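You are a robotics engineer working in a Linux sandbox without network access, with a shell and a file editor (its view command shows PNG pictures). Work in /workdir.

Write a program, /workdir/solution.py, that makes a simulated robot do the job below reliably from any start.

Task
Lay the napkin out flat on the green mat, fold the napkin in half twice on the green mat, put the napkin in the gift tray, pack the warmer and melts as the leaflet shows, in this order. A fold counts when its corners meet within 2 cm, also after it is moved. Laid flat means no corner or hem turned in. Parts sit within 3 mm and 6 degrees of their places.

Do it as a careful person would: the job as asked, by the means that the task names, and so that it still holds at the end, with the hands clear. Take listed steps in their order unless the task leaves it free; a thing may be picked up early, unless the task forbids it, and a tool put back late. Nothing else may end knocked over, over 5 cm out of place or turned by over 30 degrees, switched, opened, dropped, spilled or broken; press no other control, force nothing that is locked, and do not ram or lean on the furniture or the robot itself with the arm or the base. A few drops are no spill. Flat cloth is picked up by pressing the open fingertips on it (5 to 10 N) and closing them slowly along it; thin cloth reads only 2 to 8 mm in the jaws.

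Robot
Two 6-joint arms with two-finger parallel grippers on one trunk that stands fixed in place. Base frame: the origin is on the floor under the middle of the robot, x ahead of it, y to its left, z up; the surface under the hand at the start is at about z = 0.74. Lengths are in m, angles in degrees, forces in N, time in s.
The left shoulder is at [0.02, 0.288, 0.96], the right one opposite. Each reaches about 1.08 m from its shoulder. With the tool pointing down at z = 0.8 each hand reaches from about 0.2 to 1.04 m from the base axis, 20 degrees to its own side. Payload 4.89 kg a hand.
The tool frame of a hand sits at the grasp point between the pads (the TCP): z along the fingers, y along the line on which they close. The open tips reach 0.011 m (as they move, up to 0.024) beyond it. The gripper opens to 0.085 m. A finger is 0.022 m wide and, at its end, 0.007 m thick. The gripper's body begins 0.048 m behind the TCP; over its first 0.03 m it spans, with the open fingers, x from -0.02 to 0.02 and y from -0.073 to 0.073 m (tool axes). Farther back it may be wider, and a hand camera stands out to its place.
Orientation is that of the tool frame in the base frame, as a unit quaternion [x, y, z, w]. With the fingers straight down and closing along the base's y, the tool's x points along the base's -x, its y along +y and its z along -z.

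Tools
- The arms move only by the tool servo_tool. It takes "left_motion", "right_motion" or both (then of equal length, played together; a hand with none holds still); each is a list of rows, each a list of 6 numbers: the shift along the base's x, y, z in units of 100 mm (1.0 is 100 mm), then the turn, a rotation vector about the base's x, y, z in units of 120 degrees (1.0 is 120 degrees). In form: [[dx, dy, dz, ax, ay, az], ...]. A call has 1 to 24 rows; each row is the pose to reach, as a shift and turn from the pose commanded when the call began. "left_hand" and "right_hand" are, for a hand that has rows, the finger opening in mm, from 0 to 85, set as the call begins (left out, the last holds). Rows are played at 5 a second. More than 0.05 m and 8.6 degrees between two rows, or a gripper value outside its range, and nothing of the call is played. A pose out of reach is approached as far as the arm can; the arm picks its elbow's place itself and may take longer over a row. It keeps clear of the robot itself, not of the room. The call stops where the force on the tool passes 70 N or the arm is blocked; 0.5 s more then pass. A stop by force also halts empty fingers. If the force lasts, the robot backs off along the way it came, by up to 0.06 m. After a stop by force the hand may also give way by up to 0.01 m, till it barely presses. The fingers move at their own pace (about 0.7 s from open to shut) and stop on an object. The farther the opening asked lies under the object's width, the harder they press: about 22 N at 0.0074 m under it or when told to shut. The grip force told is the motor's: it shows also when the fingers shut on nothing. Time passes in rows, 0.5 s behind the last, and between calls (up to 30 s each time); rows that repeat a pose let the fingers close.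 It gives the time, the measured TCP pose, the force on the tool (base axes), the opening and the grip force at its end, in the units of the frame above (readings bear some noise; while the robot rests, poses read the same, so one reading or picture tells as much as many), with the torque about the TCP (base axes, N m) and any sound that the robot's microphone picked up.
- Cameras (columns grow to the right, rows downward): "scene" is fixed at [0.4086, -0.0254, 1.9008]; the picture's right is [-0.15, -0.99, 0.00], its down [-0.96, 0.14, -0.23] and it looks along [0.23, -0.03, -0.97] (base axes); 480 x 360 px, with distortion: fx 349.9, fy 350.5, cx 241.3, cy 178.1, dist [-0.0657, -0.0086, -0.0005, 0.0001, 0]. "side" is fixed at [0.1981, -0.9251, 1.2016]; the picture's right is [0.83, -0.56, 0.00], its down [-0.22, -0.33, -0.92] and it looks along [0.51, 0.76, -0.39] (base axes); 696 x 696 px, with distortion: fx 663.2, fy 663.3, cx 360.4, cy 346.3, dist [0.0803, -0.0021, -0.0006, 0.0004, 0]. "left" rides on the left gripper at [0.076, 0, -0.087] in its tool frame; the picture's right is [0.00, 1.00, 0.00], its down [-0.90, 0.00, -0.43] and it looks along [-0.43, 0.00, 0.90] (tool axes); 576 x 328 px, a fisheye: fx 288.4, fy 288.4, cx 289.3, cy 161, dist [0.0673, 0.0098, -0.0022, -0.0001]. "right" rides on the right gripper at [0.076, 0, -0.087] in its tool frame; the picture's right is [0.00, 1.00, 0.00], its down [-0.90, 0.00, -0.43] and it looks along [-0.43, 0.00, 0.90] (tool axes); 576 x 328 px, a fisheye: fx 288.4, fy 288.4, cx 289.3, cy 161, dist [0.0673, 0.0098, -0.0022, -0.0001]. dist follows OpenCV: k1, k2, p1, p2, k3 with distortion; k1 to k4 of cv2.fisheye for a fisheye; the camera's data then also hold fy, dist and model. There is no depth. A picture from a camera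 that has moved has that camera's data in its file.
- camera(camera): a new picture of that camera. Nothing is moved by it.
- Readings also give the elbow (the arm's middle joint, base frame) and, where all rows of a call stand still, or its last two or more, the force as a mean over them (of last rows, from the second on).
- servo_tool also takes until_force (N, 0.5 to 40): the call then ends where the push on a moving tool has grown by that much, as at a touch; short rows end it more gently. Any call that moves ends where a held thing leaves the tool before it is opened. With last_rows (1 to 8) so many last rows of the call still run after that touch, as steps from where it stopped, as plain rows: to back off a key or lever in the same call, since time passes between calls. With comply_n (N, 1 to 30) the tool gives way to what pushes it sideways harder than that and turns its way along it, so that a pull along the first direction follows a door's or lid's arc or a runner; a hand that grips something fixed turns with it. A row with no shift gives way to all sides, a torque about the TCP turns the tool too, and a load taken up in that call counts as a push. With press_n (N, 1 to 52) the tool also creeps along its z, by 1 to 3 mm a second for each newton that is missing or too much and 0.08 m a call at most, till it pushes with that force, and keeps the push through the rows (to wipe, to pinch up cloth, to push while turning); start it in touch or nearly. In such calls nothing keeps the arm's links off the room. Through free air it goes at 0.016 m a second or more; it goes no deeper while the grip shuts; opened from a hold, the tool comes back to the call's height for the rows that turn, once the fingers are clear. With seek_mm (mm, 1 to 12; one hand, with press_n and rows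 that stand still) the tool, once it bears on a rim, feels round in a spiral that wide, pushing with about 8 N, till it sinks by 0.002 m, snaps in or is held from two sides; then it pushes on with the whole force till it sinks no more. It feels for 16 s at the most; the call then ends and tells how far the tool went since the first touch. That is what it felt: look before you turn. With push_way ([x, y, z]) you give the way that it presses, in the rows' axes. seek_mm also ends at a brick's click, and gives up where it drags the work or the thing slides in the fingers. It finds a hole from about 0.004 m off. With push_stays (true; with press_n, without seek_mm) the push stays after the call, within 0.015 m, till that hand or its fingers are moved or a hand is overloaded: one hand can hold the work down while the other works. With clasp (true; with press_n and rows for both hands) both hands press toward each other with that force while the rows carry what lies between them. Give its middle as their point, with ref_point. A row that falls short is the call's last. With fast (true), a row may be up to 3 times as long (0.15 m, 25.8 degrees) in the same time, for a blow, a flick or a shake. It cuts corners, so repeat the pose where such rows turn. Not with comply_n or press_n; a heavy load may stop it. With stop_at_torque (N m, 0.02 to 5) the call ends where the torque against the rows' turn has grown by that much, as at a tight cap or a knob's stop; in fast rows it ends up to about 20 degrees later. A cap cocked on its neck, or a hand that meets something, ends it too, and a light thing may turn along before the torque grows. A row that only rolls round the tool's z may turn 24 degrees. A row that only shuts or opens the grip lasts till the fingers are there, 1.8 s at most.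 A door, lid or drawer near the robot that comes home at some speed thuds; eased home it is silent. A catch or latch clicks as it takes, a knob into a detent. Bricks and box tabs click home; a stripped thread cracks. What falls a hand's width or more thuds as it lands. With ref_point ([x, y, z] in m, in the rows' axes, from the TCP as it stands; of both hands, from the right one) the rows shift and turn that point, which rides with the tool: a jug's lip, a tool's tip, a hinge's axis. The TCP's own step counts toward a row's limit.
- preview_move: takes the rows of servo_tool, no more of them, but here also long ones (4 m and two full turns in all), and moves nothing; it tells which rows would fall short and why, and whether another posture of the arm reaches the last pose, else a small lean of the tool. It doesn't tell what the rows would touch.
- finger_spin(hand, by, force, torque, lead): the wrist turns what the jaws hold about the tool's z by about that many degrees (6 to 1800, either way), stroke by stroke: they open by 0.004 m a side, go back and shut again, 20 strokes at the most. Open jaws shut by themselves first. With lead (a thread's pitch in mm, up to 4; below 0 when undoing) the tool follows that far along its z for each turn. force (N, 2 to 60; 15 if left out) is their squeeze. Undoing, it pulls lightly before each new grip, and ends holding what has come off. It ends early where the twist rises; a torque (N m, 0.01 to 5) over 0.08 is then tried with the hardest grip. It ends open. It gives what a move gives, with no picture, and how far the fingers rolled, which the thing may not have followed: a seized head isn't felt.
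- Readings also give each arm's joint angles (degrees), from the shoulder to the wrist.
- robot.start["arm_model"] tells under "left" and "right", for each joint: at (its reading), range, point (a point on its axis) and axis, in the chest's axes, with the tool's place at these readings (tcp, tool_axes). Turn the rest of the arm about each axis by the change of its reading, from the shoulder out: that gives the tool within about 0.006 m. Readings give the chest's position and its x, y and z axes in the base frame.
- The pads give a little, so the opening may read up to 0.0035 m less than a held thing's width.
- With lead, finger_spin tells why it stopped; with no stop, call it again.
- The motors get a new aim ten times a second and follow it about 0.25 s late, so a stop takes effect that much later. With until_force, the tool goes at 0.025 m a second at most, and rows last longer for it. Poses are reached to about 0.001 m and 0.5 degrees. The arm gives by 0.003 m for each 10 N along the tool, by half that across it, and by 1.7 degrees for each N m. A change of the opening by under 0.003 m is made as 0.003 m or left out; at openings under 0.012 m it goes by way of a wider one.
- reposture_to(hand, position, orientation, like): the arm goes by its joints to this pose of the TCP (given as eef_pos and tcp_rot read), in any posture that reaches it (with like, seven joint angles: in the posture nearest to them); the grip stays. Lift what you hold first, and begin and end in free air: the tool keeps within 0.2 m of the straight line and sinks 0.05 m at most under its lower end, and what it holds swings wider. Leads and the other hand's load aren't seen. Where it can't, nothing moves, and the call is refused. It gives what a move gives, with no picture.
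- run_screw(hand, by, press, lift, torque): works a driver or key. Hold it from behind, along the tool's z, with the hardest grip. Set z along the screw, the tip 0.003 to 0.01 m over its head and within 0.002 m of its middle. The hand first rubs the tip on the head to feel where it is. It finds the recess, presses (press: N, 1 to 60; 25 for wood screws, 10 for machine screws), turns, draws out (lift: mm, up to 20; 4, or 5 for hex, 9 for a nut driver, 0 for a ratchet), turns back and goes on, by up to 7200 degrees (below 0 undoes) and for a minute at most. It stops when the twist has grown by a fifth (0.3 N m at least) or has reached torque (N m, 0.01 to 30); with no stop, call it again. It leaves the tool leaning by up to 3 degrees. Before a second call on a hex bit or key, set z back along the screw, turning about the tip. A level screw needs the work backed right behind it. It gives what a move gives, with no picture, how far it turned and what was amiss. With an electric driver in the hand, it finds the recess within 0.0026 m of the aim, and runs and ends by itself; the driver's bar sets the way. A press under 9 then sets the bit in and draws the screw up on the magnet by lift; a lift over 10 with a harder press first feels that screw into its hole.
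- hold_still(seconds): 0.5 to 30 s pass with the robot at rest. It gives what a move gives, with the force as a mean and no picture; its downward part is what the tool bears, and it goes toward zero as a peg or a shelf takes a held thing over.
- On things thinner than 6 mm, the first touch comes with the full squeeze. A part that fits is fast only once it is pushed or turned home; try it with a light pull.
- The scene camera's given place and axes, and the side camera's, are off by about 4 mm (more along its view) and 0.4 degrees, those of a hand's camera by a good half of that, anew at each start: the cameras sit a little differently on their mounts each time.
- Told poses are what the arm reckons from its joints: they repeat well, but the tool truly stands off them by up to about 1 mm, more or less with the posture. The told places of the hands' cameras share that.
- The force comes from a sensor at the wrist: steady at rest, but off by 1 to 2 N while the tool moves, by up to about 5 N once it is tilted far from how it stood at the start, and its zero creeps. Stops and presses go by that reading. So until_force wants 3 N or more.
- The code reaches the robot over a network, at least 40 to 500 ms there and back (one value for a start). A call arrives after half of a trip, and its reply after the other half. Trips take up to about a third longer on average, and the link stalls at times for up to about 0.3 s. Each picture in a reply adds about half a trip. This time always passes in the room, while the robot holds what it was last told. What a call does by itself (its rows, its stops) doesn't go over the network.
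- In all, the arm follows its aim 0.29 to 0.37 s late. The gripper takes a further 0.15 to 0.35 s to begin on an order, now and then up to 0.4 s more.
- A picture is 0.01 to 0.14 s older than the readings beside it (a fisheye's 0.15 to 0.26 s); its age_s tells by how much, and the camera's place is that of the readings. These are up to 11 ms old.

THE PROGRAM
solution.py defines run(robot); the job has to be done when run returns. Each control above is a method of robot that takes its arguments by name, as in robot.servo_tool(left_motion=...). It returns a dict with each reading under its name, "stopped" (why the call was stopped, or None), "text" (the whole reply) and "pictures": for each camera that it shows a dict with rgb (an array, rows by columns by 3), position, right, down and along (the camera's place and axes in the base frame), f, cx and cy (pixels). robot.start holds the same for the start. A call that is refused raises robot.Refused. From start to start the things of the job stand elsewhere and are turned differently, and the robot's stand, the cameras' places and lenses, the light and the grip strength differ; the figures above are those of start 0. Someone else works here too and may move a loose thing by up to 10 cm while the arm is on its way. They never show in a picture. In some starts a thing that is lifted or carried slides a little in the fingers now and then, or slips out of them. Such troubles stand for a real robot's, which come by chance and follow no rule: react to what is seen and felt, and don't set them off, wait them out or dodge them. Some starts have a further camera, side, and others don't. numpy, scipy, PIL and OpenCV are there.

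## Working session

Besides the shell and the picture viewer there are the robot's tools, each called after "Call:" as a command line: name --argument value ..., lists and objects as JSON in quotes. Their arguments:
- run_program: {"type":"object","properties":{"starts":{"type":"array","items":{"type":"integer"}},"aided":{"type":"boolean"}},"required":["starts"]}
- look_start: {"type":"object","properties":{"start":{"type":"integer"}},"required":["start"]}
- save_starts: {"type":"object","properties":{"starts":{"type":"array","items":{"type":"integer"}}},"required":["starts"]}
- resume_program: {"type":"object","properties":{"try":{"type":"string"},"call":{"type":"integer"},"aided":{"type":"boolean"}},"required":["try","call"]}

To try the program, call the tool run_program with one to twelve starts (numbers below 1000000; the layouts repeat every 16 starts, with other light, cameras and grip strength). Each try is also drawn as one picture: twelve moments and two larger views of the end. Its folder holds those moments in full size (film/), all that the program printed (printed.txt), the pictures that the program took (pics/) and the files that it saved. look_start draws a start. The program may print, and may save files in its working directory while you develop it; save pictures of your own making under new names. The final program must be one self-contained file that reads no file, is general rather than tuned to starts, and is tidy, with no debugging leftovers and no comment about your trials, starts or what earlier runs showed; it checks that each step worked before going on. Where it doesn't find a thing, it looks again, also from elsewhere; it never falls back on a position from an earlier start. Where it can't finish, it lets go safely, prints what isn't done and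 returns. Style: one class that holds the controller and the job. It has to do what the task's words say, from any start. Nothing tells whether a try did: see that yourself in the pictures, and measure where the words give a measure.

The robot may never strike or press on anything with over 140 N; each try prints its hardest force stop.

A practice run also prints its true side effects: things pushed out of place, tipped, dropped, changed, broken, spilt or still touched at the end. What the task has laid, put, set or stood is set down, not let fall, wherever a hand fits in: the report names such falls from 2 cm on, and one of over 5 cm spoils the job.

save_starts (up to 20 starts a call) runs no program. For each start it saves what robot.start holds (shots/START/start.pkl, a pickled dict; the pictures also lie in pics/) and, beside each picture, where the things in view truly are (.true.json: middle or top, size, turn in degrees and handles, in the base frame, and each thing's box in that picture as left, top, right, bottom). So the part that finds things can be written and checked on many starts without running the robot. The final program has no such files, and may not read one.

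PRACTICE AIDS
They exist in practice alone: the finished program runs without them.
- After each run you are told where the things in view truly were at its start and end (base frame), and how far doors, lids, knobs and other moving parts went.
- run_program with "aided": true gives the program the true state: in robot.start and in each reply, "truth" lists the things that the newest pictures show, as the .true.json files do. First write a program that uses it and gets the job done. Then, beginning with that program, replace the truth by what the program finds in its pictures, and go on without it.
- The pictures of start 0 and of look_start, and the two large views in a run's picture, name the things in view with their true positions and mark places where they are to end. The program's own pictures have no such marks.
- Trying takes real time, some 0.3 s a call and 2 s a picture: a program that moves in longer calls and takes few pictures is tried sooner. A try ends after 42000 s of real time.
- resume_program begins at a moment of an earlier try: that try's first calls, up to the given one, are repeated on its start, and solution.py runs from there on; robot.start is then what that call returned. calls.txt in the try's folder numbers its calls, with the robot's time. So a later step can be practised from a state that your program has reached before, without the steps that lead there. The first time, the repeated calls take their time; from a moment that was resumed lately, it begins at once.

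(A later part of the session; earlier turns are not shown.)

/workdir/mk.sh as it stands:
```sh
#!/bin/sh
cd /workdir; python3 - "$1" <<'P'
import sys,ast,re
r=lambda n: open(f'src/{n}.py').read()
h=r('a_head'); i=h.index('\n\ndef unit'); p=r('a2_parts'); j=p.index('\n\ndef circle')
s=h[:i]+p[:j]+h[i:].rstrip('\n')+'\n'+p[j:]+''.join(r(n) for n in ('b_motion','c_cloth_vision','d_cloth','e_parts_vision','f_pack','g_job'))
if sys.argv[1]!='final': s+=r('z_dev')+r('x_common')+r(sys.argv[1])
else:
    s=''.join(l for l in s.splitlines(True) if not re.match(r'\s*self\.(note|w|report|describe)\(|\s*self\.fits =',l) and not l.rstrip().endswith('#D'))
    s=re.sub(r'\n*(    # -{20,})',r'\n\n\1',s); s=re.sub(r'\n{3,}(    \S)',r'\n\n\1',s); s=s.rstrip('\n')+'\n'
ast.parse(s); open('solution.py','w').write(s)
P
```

```bash
cd /workdir; ./mk.sh final; cmp solution.py final_v4.py && echo same; grep -n "PATIENCE\|NAPKIN_TIME" solution.py; cat src/g_job.py; grep " P " runs/065_start215/log.txt | cut -c1-170; cat judge62.py | head -50
```

```text
same
21:PATIENCE = 2600.0      # the clock time up to which a fold that is not neat is done again
22:NAPKIN_TIME = 3100.0   # the clock time after which the napkin is given up
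1603:        return np.interp(self.now["clock"] / PATIENCE, [0.5, 0.95, 1.0], [1.0, 1.15, 2.5])
1618:        while self.now["clock"] < NAPKIN_TIME:

    # ------------------------------------------------------------------ the job

    def find_mat(self):
        pics = [self.unmasked(camera, self.robot.start["pictures"][camera]) for camera in ("scene", "left")]
        for xy in ((0.55, 0.15), (0.7, 0.35), (0.7, 0.0)):
            self.mat = self.spot_mat(pics)
            if self.mat is not None:
                return True
            pics.append(self.view(np.array(xy), 1.15, 0, "left"))
        return False

    def get_bearings(self):
        """Find the mat and the tray, and learn how both hand cameras sit."""
        if not self.find_mat():
            return False
        self.go({"left": self.park("left")})
        if not self.find_tray():
            return False
        self.go({"right": [self.raised("right", 0.95), self.aim("right", self.on_mat(-0.2, -0.62), 1.0)]})
        self.fit_sockets("left")
        mat = self.spot_mat([self.survey()])
        self.mat = self.mat if mat is None else mat
        return True

    def leeway(self):
        """How much a measure of the napkin may exceed its limit: more as the time for doing it again runs out."""
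        return np.interp(self.now["clock"] / PATIENCE, [0.5, 0.95, 1.0], [1.0, 1.15, 2.5])

    def folds_in(self, cloth, before):
        """How often the napkin is folded: as often as before or once more. 0 if it lies flat, None if it is amiss."""
        if self.unflatness(cloth) < min(self.leeway(), 1.5):
            return 0
        if before in (0, 1) and self.misfold(cloth, 1) < self.leeway():
            return 1
        if before in (1, 2) and self.misfold(cloth, 2) < self.leeway():
            return 2
        return None

    def pack_napkin(self):
        """Spread, fold and stow the napkin. Each look at it decides what comes next."""
        folds = None
        while self.now["clock"] < NAPKIN_TIME:
            cloth = self.see_cloth(self.survey())
            if cloth is None:
                folds = None
                if not self.fetch():
                    return False
                continue
            before, folds = folds, self.folds_in(cloth, folds)
            self.describe(cloth, folds)
            if folds == 2 and self.settle_on_mat(cloth) > 0.015 * self.leeway():
                folds = None
            if folds is None and before is not None and cloth["area"] < 0.07:
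                done = self.open_up(cloth, folded=True)
            elif folds is None:
                done = self.spread(cloth)
            elif folds < 2:
                done = self.turn_over(cloth) if folds else self.drape(cloth)
            else:
                done = self.find_tray() and self.stow(cloth)
                apart = self.even_out() if done and self.in_bay() else np.inf
                self.w("GATE tray", round(apart / 0.016, 2))
                if apart < 0.016 * self.leeway():
                    self.doubts += ["The napkin's corners may not meet within 2 cm."] * int(apart > 0.018)
                    return True
            if not done:
                self.note("abandon", shot=True)
                self.abandon()
        return False

    def clear_hands(self):
        self.go({hand: [self.raised(hand, 0.9), self.park(hand)] for hand in HANDS})

    def work(self):
        """Do the steps in their order, up to the first that fails, and leave the hands clear."""
        steps = {"finding the mat and the tray": self.get_bearings, "the napkin": self.pack_napkin,
                 "finding the sockets": self.find_tray}
        steps.update({"the " + name: partial(self.pack, name) for name in PARTS})
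        try:
            for name, step in list(steps.items()):
                if not step():
                    break
                del steps[name]
        except self.robot.Refused as refusal:
            print("The robot refused a move:", refusal)
            self.put_down()
        if self.mat is not None:
            self.clear_hands()
        print("Not done: " + ", ".join(steps) if steps else "The gift tray is packed.", *self.doubts, sep="\n")

    def put_down(self):
        """Lower whatever a hand still holds until it touches, and let it go."""
        for hand in HANDS:
            if self.now[hand + "_grasp_force"] > 2:
                pose = self.pose(hand)
                self.go({hand: pose + (TABLE + TIP - pose[2]) * UP}, speed=0.025, until_force=5)
                self.stay([hand], grip=min(1000 * self.width(hand) + 12, 85))


def run(robot):
    GiftPacker(robot).work()
[26s c33.4] P tealight stance [538.3, -363.0, 761.6] tilt 0 [(np.float64(0.78), 0, -44), (np.float64(0.78), 0, -95), (np.float64(0.78), 0, -145)] TRUE [0.539, -0.363, 0.7
[31s c38.9] P tealight last [538.3, -363.0, 761.6] tilt 0 0.71 TRUE [0.539, -0.363, 0.764] 0 err [-0.7, 0.0, -2.4]
[49s c60.2] P tealight stance [641.7, -258.4, 764.5] tilt 5 [(np.float64(0.62), 5, -34), (np.float64(0.59), 6, -27), (np.float64(0.59), 5, -24), (np.float64(0.56), 19, -1
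[53s c64.9] P tealight last [642.2, -258.7, 764.5] tilt 5 0.66 TRUE [0.641, -0.258, 0.77] 0 err [1.2, -0.7, -5.5]
[62s c72.9] P tealight held [748.7, -152.4, 813.1] tilt 2 [ 0.3 -0.3 -0.9] TRUE [0.748, -0.152, 0.818] 0 err [0.7, -0.4, -4.9]
[77s c88.5] P tealight check [736.2, -151.4, 767.3] tilt 7 [0.4 0.4 0.8] 0.7 TRUE [0.737, -0.151, 0.77] 0 err [-0.8, -0.4, -2.7]
[85s c98.1] P warmer stance [754.5, -406.9, 780.9] tilt 0 [(np.float64(0.8), 0, -145), (np.float64(0.44), 3, 64), (np.float64(0.2), 2, 113)] TRUE [0.755, -0.407, 0.781] 0
[89s c102.3] P warmer last [754.9, -407.1, 780.9] tilt 0 0.73 TRUE [0.755, -0.407, 0.781] 0 err [-0.1, -0.1, -0.1]
[98s c111.7] P warmer held [757.3, -151.3, 831.2] tilt 1 [-1.1 -0.1  0.9] TRUE [0.757, -0.151, 0.832] 0 err [0.3, -0.3, -0.8]
[112s c127.2] P warmer check [735.1, -152.0, 794.7] tilt 2 [-0.7 -0.1  0.9] 0.79 TRUE [0.737, -0.151, 0.794] 0 err [-1.9, -1.0, 0.7]
import numpy as np, itertools
# start: corners, napkin middle, tray middle, parts (tealight, warmer, dish, pink, green, orange, purple, red)
D = {
201: ([[0.611,-0.028,0.769],[0.611,-0.035,0.774],[0.612,-0.029,0.759],[0.605,-0.028,0.759]],[0.686,-0.109],[0.732,-0.107],[[0.836,-0.052,0.77],[0.837,-0.051,0.794],[0.837,-0.05,0.826],[0.811,-0.127,0.775],[0.811,-0.179,0.775],[0.862,-0.128,0.775],[0.863,-0.179,0.775],[0.837,-0.05,0.836]]),
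202: ([[0.554,-0.136,0.764],[0.554,-0.136,0.759],[0.552,-0.141,0.772],[0.553,-0.137,0.771]],[0.632,-0.213],[0.682,-0.207],[[0.787,-0.152,0.77],[0.786,-0.151,0.794],[0.786,-0.15,0.826],[0.762,-0.226,0.775],[0.761,-0.278,0.775],[0.813,-0.227,0.775],[0.812,-0.278,0.775],[0.787,-0.15,0.836]]),
203: ([[0.557,-0.13,0.772],[0.555,-0.132,0.775],[0.556,-0.131,0.759],[0.553,-0.132,0.762]],[0.632,-0.209],[0.682,-0.208],[[0.787,-0.155,0.77],[0.787,-0.153,0.794],[0.787,-0.152,0.826],[0.761,-0.228,0.775],[0.761,-0.28,0.775],[0.813,-0.229,0.775],[0.812,-0.28,0.775],[0.787,-0.15,0.836]]),
204: ([[0.408,-0.033,0.764],[0.404,-0.031,0.759],[0.405,-0.042,0.764],[0.406,-0.043,0.763]],[0.481,-0.118],[0.532,-0.107],[[0.636,-0.052,0.77],[0.637,-0.051,0.794],[0.636,-0.05,0.826],[0.611,-0.127,0.775],[0.612,-0.179,0.775],[0.662,-0.128,0.775],[0.662,-0.179,0.775],[0.636,-0.05,0.836]]),
205: ([[0.457,-0.032,0.759],[0.456,-0.035,0.761],[0.463,-0.036,0.77],[0.461,-0.038,0.771]],[0.537,-0.113],[0.582,-0.107],[[0.687,-0.053,0.77],[0.687,-0.051,0.794],[0.687,-0.05,0.826],[0.661,-0.128,0.775],[0.661,-0.18,0.775],[0.713,-0.128,0.775],[0.713,-0.18,0.775],[0.687,-0.05,0.836]]),
206: ([[0.503,-0.033,0.76],[0.504,-0.032,0.759],[0.506,-0.038,0.768],[0.503,-0.042,0.767]],[0.582,-0.115],[0.632,-0.107],[[0.737,-0.052,0.77],[0.736,-0.05,0.794],[0.736,-0.05,0.826],[0.712,-0.127,0.775],[0.712,-0.179,0.775],[0.763,-0.127,0.775],[0.762,-0.179,0.775],[0.736,-0.05,0.836]]),
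207: ([[0.6,-0.137,0.765],[0.594,-0.141,0.759],[0.591,-0.14,0.764],[0.598,-0.145,0.763]],[0.679,-0.209],[0.732,-0.207],[[0.836,-0.151,0.77],[0.837,-0.15,0.794],[0.837,-0.149,0.826],[0.812,-0.226,0.775],[0.811,-0.278,0.775],[0.863,-0.226,0.775],[0.862,-0.278,0.775],[0.837,-0.148,0.836]]),
208: ([[0.519,-0.174,0.766],[0.52,-0.186,0.76],[0.528,-0.175,0.759],[0.516,-0.181,0.77]],[0.589,-0.266],[0.632,-0.257],[[0.737,-0.201,0.77],[0.737,-0.2,0.794],[0.736,-0.199,0.826],[0.712,-0.276,0.775],[0.711,-0.328,0.775],[0.763,-0.277,0.775],[0.763,-0.329,0.775],[0.738,-0.198,0.836]]),
209: ([[0.587,-0.166,0.764],[0.587,-0.152,0.762],[0.593,-0.152,0.762],[0.594,-0.164,0.758]],[0.677,-0.222],[0.732,-0.207],[[0.836,-0.153,0.77],[0.836,-0.152,0.794],[0.836,-0.151,0.826],[0.811,-0.227,0.775],[0.811,-0.279,0.775],[0.862,-0.228,0.775],[0.862,-0.279,0.775],[0.836,-0.149,0.836]]),
210: ([[0.557,-0.129,0.759],[0.569,-0.145,0.761],[0.558,-0.134,0.772],[0.561,-0.125,0.763]],[0.633,-0.21],[0.682,-0.207],[[0.787,-0.152,0.77],[0.787,-0.152,0.794]]),
211: ([[0.456,-0.19,0.773],[0.454,-0.185,0.759],[0.452,-0.184,0.762],[0.45,-0.195,0.77]],[0.533,-0.264],[0.582,-0.257],[[0.686,-0.202,0.77],[0.686,-0.201,0.794],[0.686,-0.2,0.826],[0.662,-0.277,0.775],[0.661,-0.329,0.775],[0.713,-0.277,0.775],[0.712,-0.329,0.775],[0.686,-0.199,0.836]]),
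212: ([[0.561,0.009,0.769],[0.558,0.009,0.758],[0.554,0.01,0.759],[0.56,0.01,0.768]],[0.635,-0.069],[0.682,-0.057],[[0.787,-0.001,0.77],[0.787,-0.001,0.794],[0.787,0.0,0.826],[0.762,-0.076,0.775],[0.762,-0.128,0.775],[0.813,-0.077,0.775],[0.813,-0.128,0.775],[0.786,0.002,0.836]]),
}
names = "tea warm dish pink green orange purple red".split()
S = np.array([[105,54.8],[105,54.8],[105,54.8],[79.6,-20.1],[79.6,-71.8],[130.4,-20.1],[130.4,-71.8],[105,54.8]])
for k,(c,m,t,p) in D.items():
    c=np.array(c)*1000; p=np.array(p)*1000; t=np.array(t)*1000
    sp=max(np.linalg.norm(a-b) for a,b in itertools.combinations(c,2))
    e=p[:,:2]-t-S[:len(p)]
    print(k,"corners %.1f"%sp,"bay off",np.round(np.array(m)*1000-t-[-47,0]).tolist(), " ".join("%s(%.1f,%.1f)"%(n,*v) for n,v in zip(names,e)), "max %.1f"%np.linalg.norm(e,axis=1).max())
```

```bash
cd /workdir; for d in runs/062_start2*; do echo $d $(tail -1 $d/calls.txt | cut -c1-30) first $(stat -c %y $d/pics/000_left.png | cut -c12-19) last $(stat -c %y $d/pics/$(ls $d/pics | tail -1) | cut -c12-19) film $(stat -c %y $d/film.png | cut -c12-19); done; sed -i 's/^NAPKIN_TIME = 3100.0/NAPKIN_TIME = 1150.0/' solution.py; diff solution.py final_v4.py
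```

```text
runs/062_start201 433 729.7 s servo_tool first 00:00:00 last 00:00:00 film 00:00:00
runs/062_start202 486 789.6 s servo_tool first 00:00:00 last 00:00:00 film 00:00:00
runs/062_start203 490 876.0 s servo_tool first 00:00:00 last 00:00:00 film 00:00:00
runs/062_start204 420 744.5 s servo_tool first 00:00:00 last 00:00:00 film 00:00:00
runs/062_start205 402 629.1 s servo_tool first 00:00:00 last 00:00:00 film 00:00:00
runs/062_start206 1199 2440.2 s servo_tool first 00:00:00 last 00:00:00 film 00:00:00
runs/062_start207 826 1650.7 s servo_tool first 00:00:00 last 00:00:00 film 00:00:00
runs/062_start208 404 733.6 s servo_tool first 00:00:00 last 00:00:00 film 00:00:00
runs/062_start209 572 1108.6 s servo_tool first 00:00:00 last 00:00:00 film 00:00:00
runs/062_start210 1322 2637.6 s servo_tool first 00:00:00 last 00:00:00 film 00:00:00
runs/062_start211 446 686.6 s servo_tool first 00:00:00 last 00:00:00 film 00:00:00
runs/062_start212 577 1024.0 s servo_tool first 00:00:00 last 00:00:00 film 00:00:00
22c22
< NAPKIN_TIME = 1150.0   # the clock time after which the napkin is given up
---
> NAPKIN_TIME = 3100.0   # the clock time after which the napkin is given up
```

Call:
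run_program --starts '[301,302,303,304,305,306,307,308,309,310,311,312]' --aided false

```text
start 301: the program ran to its end; ended at 1216 s after 680 calls; force stops 0; side effects: none; picture: runs/066_start301/film.png
truly, at the start (base frame, m): napkin middle [0.689, 0.273, 0.763], its own corners [[0.604, 0.328, 0.741], [0.645, 0.228, 0.741], [0.636, 0.258, 0.799], [0.771, 0.376, 0.746]], 20% lying open; green mat top [0.648, 0.248, 0.74], turned -90.0 degrees; gift tray top [0.535, -0.107, 0.758], turned -90.0 degrees; beeswax tealight middle [0.488, -0.277, 0.764], turned -90.0 degrees; melt warmer middle [0.703, -0.271, 0.781], turned -6.0 degrees; warmer dish middle [0.703, -0.367, 0.762], turned -3.0 degrees; pink wax melt middle [0.567, -0.411, 0.762], turned -168.0 degrees; green wax melt middle [0.577, -0.257, 0.762], turned 31.0 degrees; orange wax melt middle [0.529, -0.353, 0.762], turned 114.0 degrees; purple wax melt middle [0.589, -0.332, 0.762], turned -41.0 degrees; red wax melt middle [0.43, -0.429, 0.762], turned -139.0 degrees; gift tray middle [0.582, -0.107, 0.765], turned -90.0 degrees; gift board middle [0.586, -0.222, 0.746], turned -90.0 degrees; gift leaflet middle [0.916, -0.214, 0.873], turned -89.0 degrees
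truly, at the end (base frame, m): napkin middle [0.534, -0.112, 0.763], its own corners [[0.454, -0.041, 0.772], [0.46, -0.033, 0.759], [0.456, -0.032, 0.764], [0.456, -0.034, 0.764]], 23% lying open; green mat top [0.648, 0.248, 0.74], turned -90.0 degrees; gift tray top [0.535, -0.107, 0.758], turned -90.0 degrees; beeswax tealight middle [0.686, -0.051, 0.77], turned -90.0 degrees; melt warmer middle [0.687, -0.052, 0.794], turned -6.0 degrees; warmer dish middle [0.687, -0.051, 0.826], turned -3.0 degrees; pink wax melt middle [0.661, -0.127, 0.775], turned -138.0 degrees; green wax melt middle [0.661, -0.179, 0.775], turned 101.0 degrees; orange wax melt middle [0.712, -0.126, 0.775], turned 89.0 degrees; purple wax melt middle [0.713, -0.178, 0.775], turned -41.0 degrees; red wax melt middle [0.687, -0.051, 0.836], turned -138.0 degrees; gift board middle [0.586, -0.222, 0.746], turned -90.0 degrees; gift tray middle [0.582, -0.107, 0.765], turned -90.0 degrees
The gift tray is packed.

start 302: the program ran to its end; ended at 647 s after 411 calls; force stops 0; side effects: none; picture: runs/066_start302/film.png
truly, at the start (base frame, m): napkin middle [0.635, 0.229, 0.765], its own corners [[0.542, 0.234, 0.741], [0.607, 0.173, 0.741], [0.592, 0.174, 0.741], [0.672, 0.349, 0.753]], 17% lying open; green mat top [0.698, 0.248, 0.74], turned -90.0 degrees; gift tray top [0.585, -0.107, 0.758], turned -90.0 degrees; beeswax tealight middle [0.538, -0.277, 0.764], turned -90.0 degrees; melt warmer middle [0.708, -0.28, 0.781], turned 44.0 degrees; warmer dish middle [0.719, -0.397, 0.762], turned -90.0 degrees; pink wax melt middle [0.629, -0.412, 0.762], turned -90.0 degrees; green wax melt middle [0.61, -0.288, 0.762], turned 123.0 degrees;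 orange wax melt middle [0.559, -0.412, 0.762], turned -90.0 degrees; purple wax melt middle [0.629, -0.342, 0.762], turned -90.0 degrees; red wax melt middle [0.492, -0.46, 0.762], turned 130.0 degrees; gift tray middle [0.632, -0.107, 0.765], turned -90.0 degrees; gift board middle [0.636, -0.222, 0.746], turned -90.0 degrees
truly, at the end (base frame, m): napkin middle [0.582, -0.108, 0.762], its own corners [[0.498, -0.041, 0.763], [0.492, -0.039, 0.765], [0.498, -0.037, 0.764], [0.501, -0.044, 0.776]], 24% lying open; green mat top [0.698, 0.248, 0.74], turned -90.0 degrees; gift tray top [0.584, -0.107, 0.758], turned -90.0 degrees; beeswax tealight middle [0.737, -0.053, 0.77], turned -90.0 degrees; melt warmer middle [0.735, -0.052, 0.794], turned 44.0 degrees; warmer dish middle [0.736, -0.052, 0.826], turned -90.0 degrees; pink wax melt middle [0.711, -0.128, 0.775], turned -59.0 degrees; green wax melt middle [0.712, -0.18, 0.775], turned 118.0 degrees; orange wax melt middle [0.762, -0.128, 0.775], turned -106.0 degrees; purple wax melt middle [0.762, -0.18, 0.775], turned -90.0 degrees; red wax melt middle [0.736, -0.052, 0.836], turned 130.0 degrees; gift board middle [0.636, -0.222, 0.746], turned -90.0 degrees; gift tray middle [0.632, -0.107, 0.765], turned -90.0 degrees
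The gift tray is packed.

start 303: the program ran to its end; ended at 775 s after 418 calls; force stops 0; side effects: none; picture: runs/066_start303/film.png
truly, at the start (base frame, m): napkin middle [0.735, 0.15, 0.761], its own corners [[0.647, 0.212, 0.747], [0.703, 0.104, 0.741], [0.697, 0.116, 0.783], [0.866, 0.132, 0.741]], 22% lying open; green mat top [0.798, 0.148, 0.74], turned -90.0 degrees; gift tray top [0.685, -0.207, 0.758], turned -90.0 degrees; beeswax tealight middle [0.639, -0.377, 0.764], turned -90.0 degrees; melt warmer middle [0.834, -0.372, 0.781], turned 168.0 degrees; warmer dish middle [0.864, -0.462, 0.762], turned -171.0 degrees; pink wax melt middle [0.709, -0.499, 0.762], turned -124.0 degrees; green wax melt middle [0.689, -0.368, 0.762], turned 110.0 degrees; orange wax melt middle [0.669, -0.428, 0.762], turned -171.0 degrees; purple wax melt middle [0.8, -0.509, 0.762], turned -5.0 degrees; red wax melt middle [0.613, -0.497, 0.762], turned -94.0 degrees
truly, at the end (base frame, m): napkin middle [0.687, -0.213, 0.763], its own corners [[0.614, -0.121, 0.761], [0.615, -0.128, 0.759], [0.616, -0.134, 0.771], [0.621, -0.122, 0.77]], 24% lying open; green mat top [0.798, 0.148, 0.74], turned -90.0 degrees; gift tray top [0.684, -0.208, 0.758], turned -90.0 degrees; beeswax tealight middle [0.836, -0.153, 0.77], turned -90.0 degrees; melt warmer middle [0.837, -0.152, 0.794], turned 168.0 degrees; warmer dish middle [0.836, -0.152, 0.826], turned -170.0 degrees; pink wax melt middle [0.811, -0.228, 0.775], turned -93.0 degrees; green wax melt middle [0.812, -0.281, 0.775], turned 111.0 degrees; orange wax melt middle [0.863, -0.228, 0.775], turned 164.0 degrees; purple wax melt middle [0.862, -0.28, 0.775], turned -4.0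 degrees; red wax melt middle [0.837, -0.151, 0.836], turned -94.0 degrees; gift board middle [0.736, -0.322, 0.746], turned -90.0 degrees; gift tray middle [0.732, -0.208, 0.765], turned -90.0 degrees
The gift tray is packed.

start 304: the program ran to its end; ended at 789 s after 450 calls; force stops 0; side effects: none; picture: runs/066_start304/film.png
truly, at the start (base frame, m): napkin middle [0.656, 0.025, 0.761], its own corners [[0.571, 0.098, 0.744], [0.616, -0.027, 0.741], [0.626, 0.018, 0.798], [0.782, -0.001, 0.741]], 22% lying open; green mat top [0.698, 0.098, 0.74], turned -90.0 degrees; gift tray top [0.585, -0.257, 0.758], turned -90.0 degrees; beeswax tealight middle [0.576, -0.491, 0.764], turned 82.0 degrees; melt warmer middle [0.647, -0.421, 0.781], turned 72.0 degrees; warmer dish middle [0.765, -0.538, 0.762], turned 105.0 degrees; pink wax melt middle [0.69, -0.522, 0.762], turned -168.0 degrees; green wax melt middle [0.548, -0.424, 0.762], turned -122.0 degrees; orange wax melt middle [0.72, -0.461, 0.762], turned 161.0 degrees; purple wax melt middle [0.635, -0.543, 0.762], turned 88.0 degrees; red wax melt middle [0.494, -0.531, 0.762], turned -80.0 degrees; gift board middle [0.636, -0.372, 0.746], turned -90.0 degrees; gift tray middle [0.632, -0.257, 0.765], turned -90.0 degrees
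truly, at the end (base frame, m): napkin middle [0.585, -0.26, 0.762], its own corners [[0.513, -0.181, 0.765], [0.519, -0.175, 0.763], [0.51, -0.176, 0.761], [0.506, -0.175, 0.761]], 25% lying open; green mat top [0.698, 0.098, 0.74], turned -90.0 degrees; gift tray top [0.583, -0.257, 0.758], turned -90.0 degrees; beeswax tealight middle [0.735, -0.202, 0.77], turned 82.0 degrees; melt warmer middle [0.736, -0.202, 0.794], turned 71.0 degrees; warmer dish middle [0.736, -0.202, 0.826], turned 105.0 degrees; pink wax melt middle [0.71, -0.277, 0.775], turned -140.0 degrees; green wax melt middle [0.711, -0.329, 0.775], turned -120.0 degrees; orange wax melt middle [0.761, -0.278, 0.775], turned 135.0 degrees; purple wax melt middle [0.761, -0.329, 0.775], turned 88.0 degrees; red wax melt middle [0.736, -0.202, 0.836], turned -80.0 degrees; gift board middle [0.636, -0.372, 0.746], turned -90.0 degrees; gift tray middle [0.631, -0.257, 0.765], turned -90.0 degrees
The gift tray is packed.

start 305: the program ran to its end; ended at 1041 s after 586 calls; force stops 0; side effects: none; picture: runs/066_start305/film.png
truly, at the start (base frame, m): napkin middle [0.806, 0.08, 0.762], its own corners [[0.712, 0.128, 0.741], [0.775, 0.023, 0.741], [0.767, 0.045, 0.778], [0.95, 0.137, 0.741]], 23% lying open; green mat top [0.798, 0.148, 0.74], turned -90.0 degrees; gift tray top [0.685, -0.207, 0.758], turned -90.0 degrees; beeswax tealight middle [0.639, -0.377, 0.764], turned -90.0 degrees; melt warmer middle [0.819, -0.397, 0.781], turned -90.0 degrees; warmer dish middle [0.833, -0.477, 0.762], turned -19.0 degrees; pink wax melt middle [0.881, -0.359, 0.762], turned -54.0 degrees; green wax melt middle [0.729, -0.372, 0.762], turned -90.0 degrees;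 orange wax melt middle [0.659, -0.512, 0.762], turned -90.0 degrees; purple wax melt middle [0.691, -0.423, 0.762], turned -18.0 degrees; red wax melt middle [0.569, -0.381, 0.762], turned 104.0 degrees; gift board middle [0.736, -0.322, 0.746], turned -90.0 degrees; gift tray middle [0.732, -0.207, 0.765], turned -90.0 degrees
truly, at the end (base frame, m): napkin middle [0.688, -0.216, 0.764], its own corners [[0.616, -0.136, 0.759], [0.606, -0.141, 0.769], [0.606, -0.139, 0.77], [0.617, -0.138, 0.762]], 23% lying open; green mat top [0.798, 0.148, 0.74], turned -90.0 degrees; gift tray top [0.685, -0.207, 0.758], turned -90.0 degrees; beeswax tealight middle [0.836, -0.151, 0.77], turned -96.0 degrees; melt warmer middle [0.837, -0.152, 0.794], turned -90.0 degrees; warmer dish middle [0.838, -0.151, 0.826], turned -19.0 degrees; pink wax melt middle [0.812, -0.226, 0.775], turned 23.0 degrees; green wax melt middle [0.812, -0.278, 0.775], turned -84.0 degrees; orange wax melt middle [0.862, -0.227, 0.775], turned -115.0 degrees; purple wax melt middle [0.863, -0.278, 0.775], turned -19.0 degrees; red wax melt middle [0.838, -0.151, 0.836], turned 104.0 degrees; gift board middle [0.736, -0.322, 0.746], turned -90.0 degrees; gift tray middle [0.732, -0.207, 0.765], turned -90.0 degrees; gift leaflet middle [1.047, -0.3, 0.873], turned -86.0 degrees
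The gift tray is packed.

start 306: the program ran to its end; ended at 475 s after 278 calls; force stops 0; side effects: none; picture: runs/066_start306/film.png
truly, at the start (base frame, m): napkin middle [0.761, 0.14, 0.761], its own corners [[0.679, 0.171, 0.745], [0.72, 0.074, 0.741], [0.725, 0.112, 0.758], [0.794, 0.217, 0.764]], 20% lying open; green mat top [0.748, 0.148, 0.74], turned -90.0 degrees; gift tray top [0.635, -0.207, 0.758], turned -90.0 degrees; beeswax tealight middle [0.589, -0.36, 0.764], turned 40.0 degrees; melt warmer middle [0.769, -0.397, 0.781], turned -90.0 degrees; warmer dish middle [0.769, -0.497, 0.762], turned -90.0 degrees; pink wax melt middle [0.615, -0.508, 0.762], turned -89.0 degrees; green wax melt middle [0.832, -0.412, 0.762], turned 6.0 degrees; orange wax melt middle [0.605, -0.455, 0.762], turned 112.0 degrees; purple wax melt middle [0.646, -0.381, 0.762], turned -4.0 degrees; red wax melt middle [0.568, -0.589, 0.755], turned -4.0 degrees; gift board middle [0.686, -0.322, 0.746], turned -90.0 degrees; gift tray middle [0.682, -0.207, 0.765], turned -90.0 degrees; gift leaflet middle [1.059, -0.28, 0.873], turned -90.0 degrees
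truly, at the end (base frame, m): napkin middle [0.633, -0.205, 0.763], its own corners [[0.562, -0.126, 0.759], [0.548, -0.139, 0.774], [0.55, -0.133, 0.76], [0.558, -0.122, 0.766]], 24% lying open; green mat top [0.748, 0.148, 0.74], turned -90.0 degrees; gift tray top [0.635, -0.207, 0.758], turned -90.0 degrees; beeswax tealight middle [0.589, -0.36, 0.764], turned 40.0 degrees; melt warmer middle [0.769, -0.397, 0.781], turned -90.0 degrees; warmer dish middle [0.769, -0.497, 0.762], turned -90.0 degrees; pink wax melt middle [0.615, -0.508, 0.762], turned -89.0 degrees; green wax melt middle [0.832, -0.412, 0.762], turned 6.0 degrees; orange wax melt middle [0.605, -0.455, 0.762], turned 112.0 degrees; purple wax melt middle [0.646, -0.381, 0.762], turned -4.0 degrees; red wax melt middle [0.568, -0.589, 0.755], turned -4.0 degrees; gift board middle [0.686, -0.322, 0.746], turned -90.0 degrees; gift tray middle [0.682, -0.207, 0.765], turned -90.0 degrees
Not done: the napkin, finding the sockets, the tealight, the warmer, the dish, the red melt, the purple melt, the orange melt, the green melt, the pink melt

start 307: the program ran to its end; ended at 1201 s after 637 calls; force stops 0; side effects: none; picture: runs/066_start307/film.png
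truly, at the start (base frame, m): napkin middle [0.622, 0.118, 0.765], its own corners [[0.561, 0.192, 0.753], [0.588, 0.094, 0.741], [0.559, 0.118, 0.771], [0.707, 0.107, 0.779]], 17% lying open; green mat top [0.648, 0.098, 0.74], turned -90.0 degrees; gift tray top [0.535, -0.257, 0.758], turned -90.0 degrees; beeswax tealight middle [0.502, -0.446, 0.764], turned -140.0 degrees; melt warmer middle [0.709, -0.466, 0.781], turned 17.0 degrees; warmer dish middle [0.624, -0.527, 0.762], turned -170.0 degrees; pink wax melt middle [0.557, -0.549, 0.762], turned -90.0 degrees; green wax melt middle [0.639, -0.448, 0.762], turned -47.0 degrees; orange wax melt middle [0.536, -0.502, 0.762], turned 97.0 degrees; purple wax melt middle [0.575, -0.406, 0.762], turned 141.0 degrees; red wax melt middle [0.449, -0.53, 0.762], turned -137.0 degrees; gift board middle [0.586, -0.372, 0.746], turned -90.0 degrees; gift tray middle [0.582, -0.257, 0.765], turned -90.0 degrees; gift leaflet middle [0.937, -0.357, 0.873], turned -78.0 degrees
truly, at the end (base frame, m): napkin middle [0.596, 0.089, 0.743], its own corners [[0.444, 0.27, 0.747], [0.651, 0.017, 0.743], [0.77, -0.054, 0.742], [0.437, -0.047, 0.741]], 68% lying open; green mat top [0.648, 0.098, 0.74], turned -90.0 degrees; gift tray top [0.535, -0.257, 0.758], turned -90.0 degrees; beeswax tealight middle [0.502, -0.446, 0.764], turned -140.0 degrees; melt warmer middle [0.709, -0.466, 0.781], turned 17.0 degrees; warmer dish middle [0.624, -0.527, 0.762], turned -170.0 degrees; pink wax melt middle [0.557, -0.549, 0.762], turned -90.0 degrees; green wax melt middle [0.639, -0.448, 0.762], turned -47.0 degrees; orange wax melt middle [0.536, -0.502, 0.762], turned 97.0 degrees; purple wax melt middle [0.575, -0.406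, 0.762], turned 141.0 degrees; red wax melt middle [0.449, -0.53, 0.762], turned -137.0 degrees; gift board middle [0.586, -0.372, 0.746], turned -90.0 degrees; gift tray middle [0.582, -0.257, 0.765], turned -90.0 degrees
Not done: the napkin, finding the sockets, the tealight, the warmer, the dish, the red melt, the purple melt, the orange melt, the green melt, the pink melt

start 308: the program ran to its end; ended at 1144 s after 602 calls; force stops 0; side effects: none; picture: runs/066_start308/film.png
truly, at the start (base frame, m): napkin middle [0.788, 0.305, 0.762], its own corners [[0.717, 0.354, 0.748], [0.738, 0.261, 0.741], [0.724, 0.298, 0.748], [0.841, 0.342, 0.781]], 18% lying open; green mat top [0.748, 0.298, 0.74], turned -90.0 degrees; gift tray top [0.635, -0.057, 0.758], turned -90.0 degrees; beeswax tealight middle [0.588, -0.227, 0.764], turned -90.0 degrees; melt warmer middle [0.811, -0.226, 0.781], turned -159.0 degrees; warmer dish middle [0.769, -0.347, 0.762], turned -90.0 degrees; pink wax melt middle [0.679, -0.362, 0.762], turned -90.0 degrees; green wax melt middle [0.737, -0.232, 0.762], turned 13.0 degrees; orange wax melt middle [0.651, -0.298, 0.762], turned 160.0 degrees; purple wax melt middle [0.702, -0.305, 0.762], turned -172.0 degrees; red wax melt middle [0.532, -0.409, 0.762], turned 41.0 degrees; gift tray middle [0.682, -0.057, 0.765], turned -90.0 degrees; gift board middle [0.686, -0.172, 0.746], turned -90.0 degrees
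truly, at the end (base frame, m): napkin middle [0.635, -0.069, 0.763], its own corners [[0.555, 0.013, 0.763], [0.561, 0.02, 0.76], [0.56, 0.005, 0.759], [0.563, 0.007, 0.759]], 24% lying open; green mat top [0.748, 0.298, 0.74], turned -90.0 degrees; gift tray top [0.635, -0.057, 0.758], turned -90.0 degrees; beeswax tealight middle [0.786, -0.002, 0.77], turned -102.0 degrees; melt warmer middle [0.786, -0.002, 0.794], turned -164.0 degrees; warmer dish middle [0.787, -0.003, 0.826], turned -90.0 degrees; pink wax melt middle [0.761, -0.077, 0.775], turned -60.0 degrees; green wax melt middle [0.761, -0.13, 0.775], turned 13.0 degrees; orange wax melt middle [0.813, -0.077, 0.775], turned 135.0 degrees; purple wax melt middle [0.812, -0.13, 0.775], turned 168.0 degrees; red wax melt middle [0.787, -0.003, 0.836], turned 41.0 degrees; gift board middle [0.686, -0.172, 0.746], turned -90.0 degrees; gift tray middle [0.682, -0.057, 0.765], turned -90.0 degrees
The gift tray is packed.

start 309: the program ran to its end; ended at 1052 s after 625 calls; force stops 0; side effects: none; picture: runs/066_start309/film.png
truly, at the start (base frame, m): napkin middle [0.742, 0.257, 0.763], its own corners [[0.656, 0.305, 0.742], [0.71, 0.211, 0.741], [0.683, 0.242, 0.76], [0.885, 0.238, 0.741]], 21% lying open; green mat top [0.798, 0.248, 0.74], turned -90.0 degrees; gift tray top [0.685, -0.107, 0.758], turned -90.0 degrees; beeswax tealight middle [0.638, -0.277, 0.764], turned -90.0 degrees; melt warmer middle [0.804, -0.285, 0.781], turned 76.0 degrees; warmer dish middle [0.87, -0.397, 0.762], turned -110.0 degrees; pink wax melt middle [0.728, -0.265, 0.762], turned -11.0 degrees; green wax melt middle [0.657, -0.376, 0.762], turned -68.0 degrees; orange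 wax melt middle [0.888, -0.315, 0.762], turned -149.0 degrees; purple wax melt middle [0.716, -0.315, 0.762], turned -23.0 degrees; red wax melt middle [0.624, -0.474, 0.756], turned 122.0 degrees; gift board middle [0.736, -0.222, 0.746], turned -90.0 degrees; gift tray middle [0.732, -0.107, 0.765], turned -90.0 degrees
truly, at the end (base frame, m): napkin middle [0.689, -0.118, 0.764], its own corners [[0.615, -0.04, 0.763], [0.613, -0.056, 0.759], [0.618, -0.029, 0.759], [0.623, -0.032, 0.759]], 23% lying open; green mat top [0.798, 0.248, 0.74], turned -90.0 degrees; gift tray top [0.685, -0.107, 0.758], turned -90.0 degrees; beeswax tealight middle [0.837, -0.053, 0.77], turned -90.0 degrees; melt warmer middle [0.836, -0.052, 0.794], turned 76.0 degrees; warmer dish middle [0.837, -0.051, 0.826], turned -110.0 degrees; pink wax melt middle [0.812, -0.127, 0.775], turned 19.0 degrees; green wax melt middle [0.812, -0.179, 0.775], turned -68.0 degrees; orange wax melt middle [0.862, -0.127, 0.775], turned -175.0 degrees; purple wax melt middle [0.863, -0.179, 0.775], turned -73.0 degrees; red wax melt middle [0.837, -0.052, 0.836], turned 118.0 degrees; gift board middle [0.736, -0.222, 0.746], turned -90.0 degrees; gift tray middle [0.732, -0.107, 0.765], turned -90.0 degrees
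The gift tray is packed.

start 310: the program ran to its end; ended at 1181 s after 618 calls; force stops 0; side effects: none; picture: runs/066_start310/film.png
truly, at the start (base frame, m): napkin middle [0.755, 0.252, 0.764], its own corners [[0.655, 0.276, 0.741], [0.73, 0.193, 0.741], [0.729, 0.229, 0.793], [0.885, 0.303, 0.742]], 22% lying open; green mat top [0.748, 0.298, 0.74], turned -90.0 degrees; gift tray top [0.635, -0.057, 0.758], turned -90.0 degrees; beeswax tealight middle [0.589, -0.227, 0.764], turned -90.0 degrees; melt warmer middle [0.787, -0.236, 0.781], turned 34.0 degrees; warmer dish middle [0.8, -0.36, 0.762], turned -44.0 degrees; pink wax melt middle [0.679, -0.362, 0.762], turned -90.0 degrees; green wax melt middle [0.679, -0.222, 0.762], turned -90.0 degrees; orange wax melt middle [0.605, -0.279, 0.762], turned 71.0 degrees; purple wax melt middle [0.679, -0.292, 0.762], turned -90.0 degrees; red wax melt middle [0.654, -0.439, 0.755], turned 4.0 degrees; gift board middle [0.686, -0.172, 0.746], turned -90.0 degrees; gift tray middle [0.682, -0.057, 0.765], turned -90.0 degrees
truly, at the end (base frame, m): napkin middle [0.725, 0.239, 0.742], its own corners [[0.892, 0.321, 0.744], [0.563, 0.319, 0.747], [0.553, 0.317, 0.741], [0.891, 0.313, 0.743]], 51% lying open; green mat top [0.748, 0.298, 0.74], turned -90.0 degrees; gift tray top [0.635, -0.057, 0.758], turned -90.0 degrees; beeswax tealight middle [0.589, -0.227, 0.764], turned -90.0 degrees; melt warmer middle [0.787, -0.236, 0.781], turned 34.0 degrees; warmer dish middle [0.8, -0.36, 0.762], turned -44.0 degrees; pink wax melt middle [0.679, -0.362, 0.762], turned -90.0 degrees; green wax melt middle [0.679, -0.222, 0.762], turned -90.0 degrees; orange wax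 melt middle [0.605, -0.279, 0.762], turned 71.0 degrees; purple wax melt middle [0.679, -0.292, 0.762], turned -90.0 degrees; red wax melt middle [0.654, -0.439, 0.755], turned 4.0 degrees; gift board middle [0.686, -0.172, 0.746], turned -90.0 degrees; gift tray middle [0.682, -0.057, 0.765], turned -90.0 degrees
Not done: the napkin, finding the sockets, the tealight, the warmer, the dish, the red melt, the purple melt, the orange melt, the green melt, the pink melt

start 311: the program ran to its end; ended at 924 s after 543 calls; force stops 0; side effects: none; picture: runs/066_start311/film.png
truly, at the start (base frame, m): napkin middle [0.651, 0.195, 0.762], its own corners [[0.554, 0.209, 0.753], [0.63, 0.126, 0.741], [0.599, 0.167, 0.77], [0.681, 0.287, 0.742]], 19% lying open; green mat top [0.698, 0.148, 0.74], turned -90.0 degrees; gift tray top [0.585, -0.207, 0.758], turned -90.0 degrees; beeswax tealight middle [0.539, -0.363, 0.764], turned -86.0 degrees; melt warmer middle [0.755, -0.407, 0.781], turned -123.0 degrees; warmer dish middle [0.719, -0.497, 0.762], turned -90.0 degrees; pink wax melt middle [0.655, -0.426, 0.762], turned -83.0 degrees; green wax melt middle [0.598, -0.374, 0.762], turned 23.0 degrees; orange wax melt middle [0.559, -0.512, 0.762], turned -90.0 degrees; purple wax melt middle [0.592, -0.44, 0.762], turned -55.0 degrees; red wax melt middle [0.482, -0.431, 0.762], turned 47.0 degrees; gift board middle [0.636, -0.322, 0.746], turned -90.0 degrees; gift leaflet middle [0.928, -0.344, 0.873], turned -91.0 degrees; gift tray middle [0.632, -0.207, 0.765], turned -90.0 degrees; blue t-shirt middle [0.827, -0.697, 0.775], its own corners (two of the hem, then the upper outer ends) [[0.747, -0.692, 0.742], [0.822, -0.674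, 0.741], [0.844, -0.795, 0.741], [0.766, -0.624, 0.743]], the middle of its top edge [0.919, -0.749, 0.742], 17% lying open
truly, at the end (base frame, m): napkin middle [0.589, -0.211, 0.763], its own corners [[0.516, -0.122, 0.762], [0.518, -0.126, 0.759], [0.513, -0.133, 0.77], [0.512, -0.134, 0.768]], 24% lying open; green mat top [0.698, 0.148, 0.74], turned -90.0 degrees; gift tray top [0.585, -0.207, 0.758], turned -90.0 degrees; beeswax tealight middle [0.737, -0.151, 0.77], turned -145.0 degrees; melt warmer middle [0.737, -0.151, 0.794], turned -124.0 degrees; warmer dish middle [0.738, -0.151, 0.826], turned -90.0 degrees; pink wax melt middle [0.711, -0.227, 0.775], turned -51.0 degrees; green wax melt middle [0.712, -0.278, 0.775], turned 23.0 degrees; orange wax melt middle [0.763, -0.226, 0.775], turned -115.0 degrees; purple wax melt middle [0.763, -0.278, 0.775], turned -55.0 degrees; red wax melt middle [0.737, -0.151, 0.836], turned 47.0 degrees; gift board middle [0.636, -0.322, 0.746], turned -90.0 degrees; gift tray middle [0.632, -0.207, 0.765], turned -90.0 degrees; gift leaflet middle [0.931, -0.344, 0.873], turned -90.0 degrees
The gift tray is packed.

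start 312: the program ran to its end; ended at 1163 s after 593 calls; force stops 0; side effects: none; picture: runs/066_start312/film.png
truly, at the start (base frame, m): napkin middle [0.666, 0.095, 0.764], its own corners [[0.575, 0.089, 0.742], [0.624, -0.002, 0.741], [0.619, 0.026, 0.744], [0.714, 0.221, 0.754]], 21% lying open; green mat top [0.648, 0.148, 0.74], turned -90.0 degrees; gift tray top [0.535, -0.207, 0.758], turned -90.0 degrees; beeswax tealight middle [0.489, -0.377, 0.764], turned -90.0 degrees; melt warmer middle [0.691, -0.377, 0.781], turned -73.0 degrees; warmer dish middle [0.72, -0.478, 0.762], turned 21.0 degrees; pink wax melt middle [0.574, -0.464, 0.762], turned 95.0 degrees; green wax melt middle [0.602, -0.396, 0.762], turned -163.0 degrees; orange wax melt middle [0.509, -0.512, 0.762], turned -90.0 degrees; purple wax melt middle [0.521, -0.449, 0.762], turned 180.0 degrees; red wax melt middle [0.423, -0.405, 0.762], turned 90.0 degrees; gift board middle [0.586, -0.322, 0.746], turned -90.0 degrees; gift tray middle [0.582, -0.207, 0.765], turned -90.0 degrees; gift leaflet middle [0.929, -0.261, 0.873], turned -107.0 degrees
truly, at the end (base frame, m): napkin middle [0.616, 0.193, 0.754], its own corners [[0.589, 0.106, 0.747], [0.51, 0.236, 0.742], [0.604, 0.156, 0.741], [0.72, 0.151, 0.752]], 26% lying open; green mat top [0.648, 0.148, 0.74], turned -90.0 degrees; gift tray top [0.535, -0.207, 0.758], turned -90.0 degrees; beeswax tealight middle [0.489, -0.377, 0.764], turned -90.0 degrees; melt warmer middle [0.691, -0.377, 0.781], turned -73.0 degrees; warmer dish middle [0.72, -0.478, 0.762], turned 21.0 degrees; pink wax melt middle [0.574, -0.464, 0.762], turned 95.0 degrees; green wax melt middle [0.602, -0.396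, 0.762], turned -163.0 degrees; orange wax melt middle [0.509, -0.512, 0.762], turned -90.0 degrees; purple wax melt middle [0.521, -0.449, 0.762], turned 180.0 degrees; red wax melt middle [0.423, -0.405, 0.762], turned 90.0 degrees; gift board middle [0.586, -0.322, 0.746], turned -90.0 degrees; gift tray middle [0.582, -0.207, 0.765], turned -90.0 degrees
Not done: the napkin, finding the sockets, the tealight, the warmer, the dish, the red melt, the purple melt, the orange melt, the green melt, the pink melt
```

```bash
cd /workdir; cp solution.py tested_066.py; ./mk.sh final; tail -32 runs/066_start306/calls.txt | cut -c1-150; ls runs/066_start306/pics | grep png | tail -12 | tr '\n' ' '; grep -n "def fetch" -B1 -A45 src/d_cloth.py; grep -n "def in_bay" -A22 src/*.py | cut -d- -f3- ; grep -n "def even_out" -A42 src/d_cloth.py
```

```text
247 429.4 s servo_tool
248 429.5 s camera
249 431.6 s servo_tool
250 432.9 s servo_tool
251 434.2 s servo_tool
252 435.4 s servo_tool
253 436.9 s servo_tool
254 439.0 s servo_tool
255 440.0 s servo_tool
256 440.0 s camera
257 443.5 s servo_tool
258 444.9 s servo_tool
259 446.0 s servo_tool
260 447.4 s servo_tool
261 449.7 s servo_tool
262 451.2 s servo_tool
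263 454.8 s servo_tool
264 455.7 s servo_tool
265 455.8 s camera
266 459.2 s servo_tool
267 459.3 s camera
268 461.7 s servo_tool
269 463.2 s servo_tool
270 464.2 s servo_tool
271 464.2 s camera
272 466.6 s servo_tool
273 467.6 s servo_tool
274 467.6 s camera
275 471.2 s servo_tool
276 472.2 s servo_tool
277 472.2 s camera
278 474.6 s servo_tool
253_left.png 254_right.png 265_left.png 276_right.png 279_right.png 288_right.png 296_right.png 306_right.png 308_left.png 312_right.png 316_right.png 319_right.png 582-
583:    def fetch(self):
584-        """Find the napkin where it is off the mat and bring it back, by its top layer if it is folded."""
585-        self.go({"left": [self.raised("left", 0.9), self.park("left")]})
586-        for pic in self.overviews():
587-            xy = grid(self.on_mat(-0.02, -0.35), 0.22, 0.35, CELL)
588-            depth = ndimage.distance_transform_edt(self.napkin_mask(pic, xy, TABLE + 0.025)) * CELL
589-            if depth.max() > 0.025:
590-                break
591-        else:
592-            return False
593-        inside = xy[depth > min(0.044, 0.8 * depth.max())]
594-        spot = inside[np.argmin(inside @ unit(-45))]
595-        self.move(self.raised("right", 0.95), self.pinch_pose("right", spot, 0.07, -45), opening=0.038)
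596-        self.move(self.pinch_pose("right", spot, 0.0, -45), speed=0.025, until_force=4)
597-        self.bear_down(["right"], 9)
598-        self.stay(["right"], grip=0, press_n=9)
599-        self.note("fetched", shot=True)
600-        if not self.empty(["right"]):
601-            self.move(self.raised("right", 0.9))
602-        self.abandon()
603-        return True
src/d_cloth.py:537:    def in_bay(self):
        """Whether the napkin lies within its bay of the tray."""
        bay, turn = self.on_tray(BAY, 0.0), np.degrees(self.tray[5])
        self.go({"left": self.park("left"), "right": self.raised("right", 0.95)}, grip={"right": 85})
        pic, xy = self.view(self.on_tray(BAY - 0.04, 0.0), 0.95, -90), grid(bay, 0.17, 0.17, CELL)
        cloth = xy[largest(self.napkin_mask(pic, xy, BAY_FLOOR + 0.006))]
        farthest = np.abs((cloth - bay) @ np.column_stack([unit(turn), unit(turn + 90)])).max(initial=0.0)
        self.note(f"stowed {farthest:.3f}")
        return 0 < farthest < 0.122

    def corner_in_tray(self):
        """The stowed napkin's open corner, seen from right over it."""
        pic = self.view(self.on_tray(BAY - 0.06, 0.0), 0.885, -90)
        return self.open_corner(pic, self.on_tray(BAY, 0.0), BAY_FLOOR + 0.002, np.degrees(self.tray[5]) - 45)

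    def draw_out(self, corner, shift):
        """Press on the stowed napkin near the corner of its top layer, and slide that layer by a shift."""
        turn = np.degrees(self.tray[5])
        spot = corner + 0.038 * unit(turn - 90) + 0.033 * unit(turn)
        above, upon = (self.fingers("right", spot, BAY_FLOOR - TABLE + up, turn - 125, opening=0.03)
                       for up in (0.05, 0.004))
        self.move(above, opening=0.03)
        self.move(upon, speed=0.15)
564:    def even_out(self):
565-        """Draw the stowed napkin's top layer out to the others. Returns how far its corners then seem to be apart."""
566-        bay, left = self.on_tray(BAY, 0.0), np.degrees(self.tray[5]) + 90
567-        outward, first = np.array([unit(left), unit(left + 90)]), None
568-        for slides_left in range(3, -1, -1):
569-            ends = self.corner_in_tray()
570-            if ends is None:
571-                return np.inf
572-            reach = (ends @ outward.T).max(0)
573-            first = reach if first is None else first
574-            shift = np.clip(first - outward @ ends[0] - 0.005, 0.0, 0.016)
575-            self.note(f"even {pdist(ends).max() * 1000:.0f} shift {np.round(shift * 1000)}")
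576-            if not slides_left or pdist(ends).max() < 0.012 or norm(shift) < 0.004 or (reach - first).max() > 0.008:
577-                break
578-            self.draw_out(ends[0], shift @ outward)
579-        self.press_down("right", bay + np.minimum(outward @ (ends[0] - bay), (0.094, 0.097)) @ outward, BAY_FLOOR, left)
580-        ends = self.corner_in_tray()
581-        return np.inf if ends is None else pdist(ends).max()
582-
583-    def fetch(self):
584-        """Find the napkin where it is off the mat and bring it back, by its top layer if it is folded."""
585-        self.go({"left": [self.raised("left", 0.9), self.park("left")]})
586-        for pic in self.overviews():
587-            xy = grid(self.on_mat(-0.02, -0.35), 0.22, 0.35, CELL)
588-            depth = ndimage.distance_transform_edt(self.napkin_mask(pic, xy, TABLE + 0.025)) * CELL
589-            if depth.max() > 0.025:
590-                break
591-        else:
592-            return False
593-        inside = xy[depth > min(0.044, 0.8 * depth.max())]
594-        spot = inside[np.argmin(inside @ unit(-45))]
595-        self.move(self.raised("right", 0.95), self.pinch_pose("right", spot, 0.07, -45), opening=0.038)
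596-        self.move(self.pinch_pose("right", spot, 0.0, -45), speed=0.025, until_force=4)
597-        self.bear_down(["right"], 9)
598-        self.stay(["right"], grip=0, press_n=9)
599-        self.note("fetched", shot=True)
600-        if not self.empty(["right"]):
601-            self.move(self.raised("right", 0.9))
602-        self.abandon()
603-        return True
```

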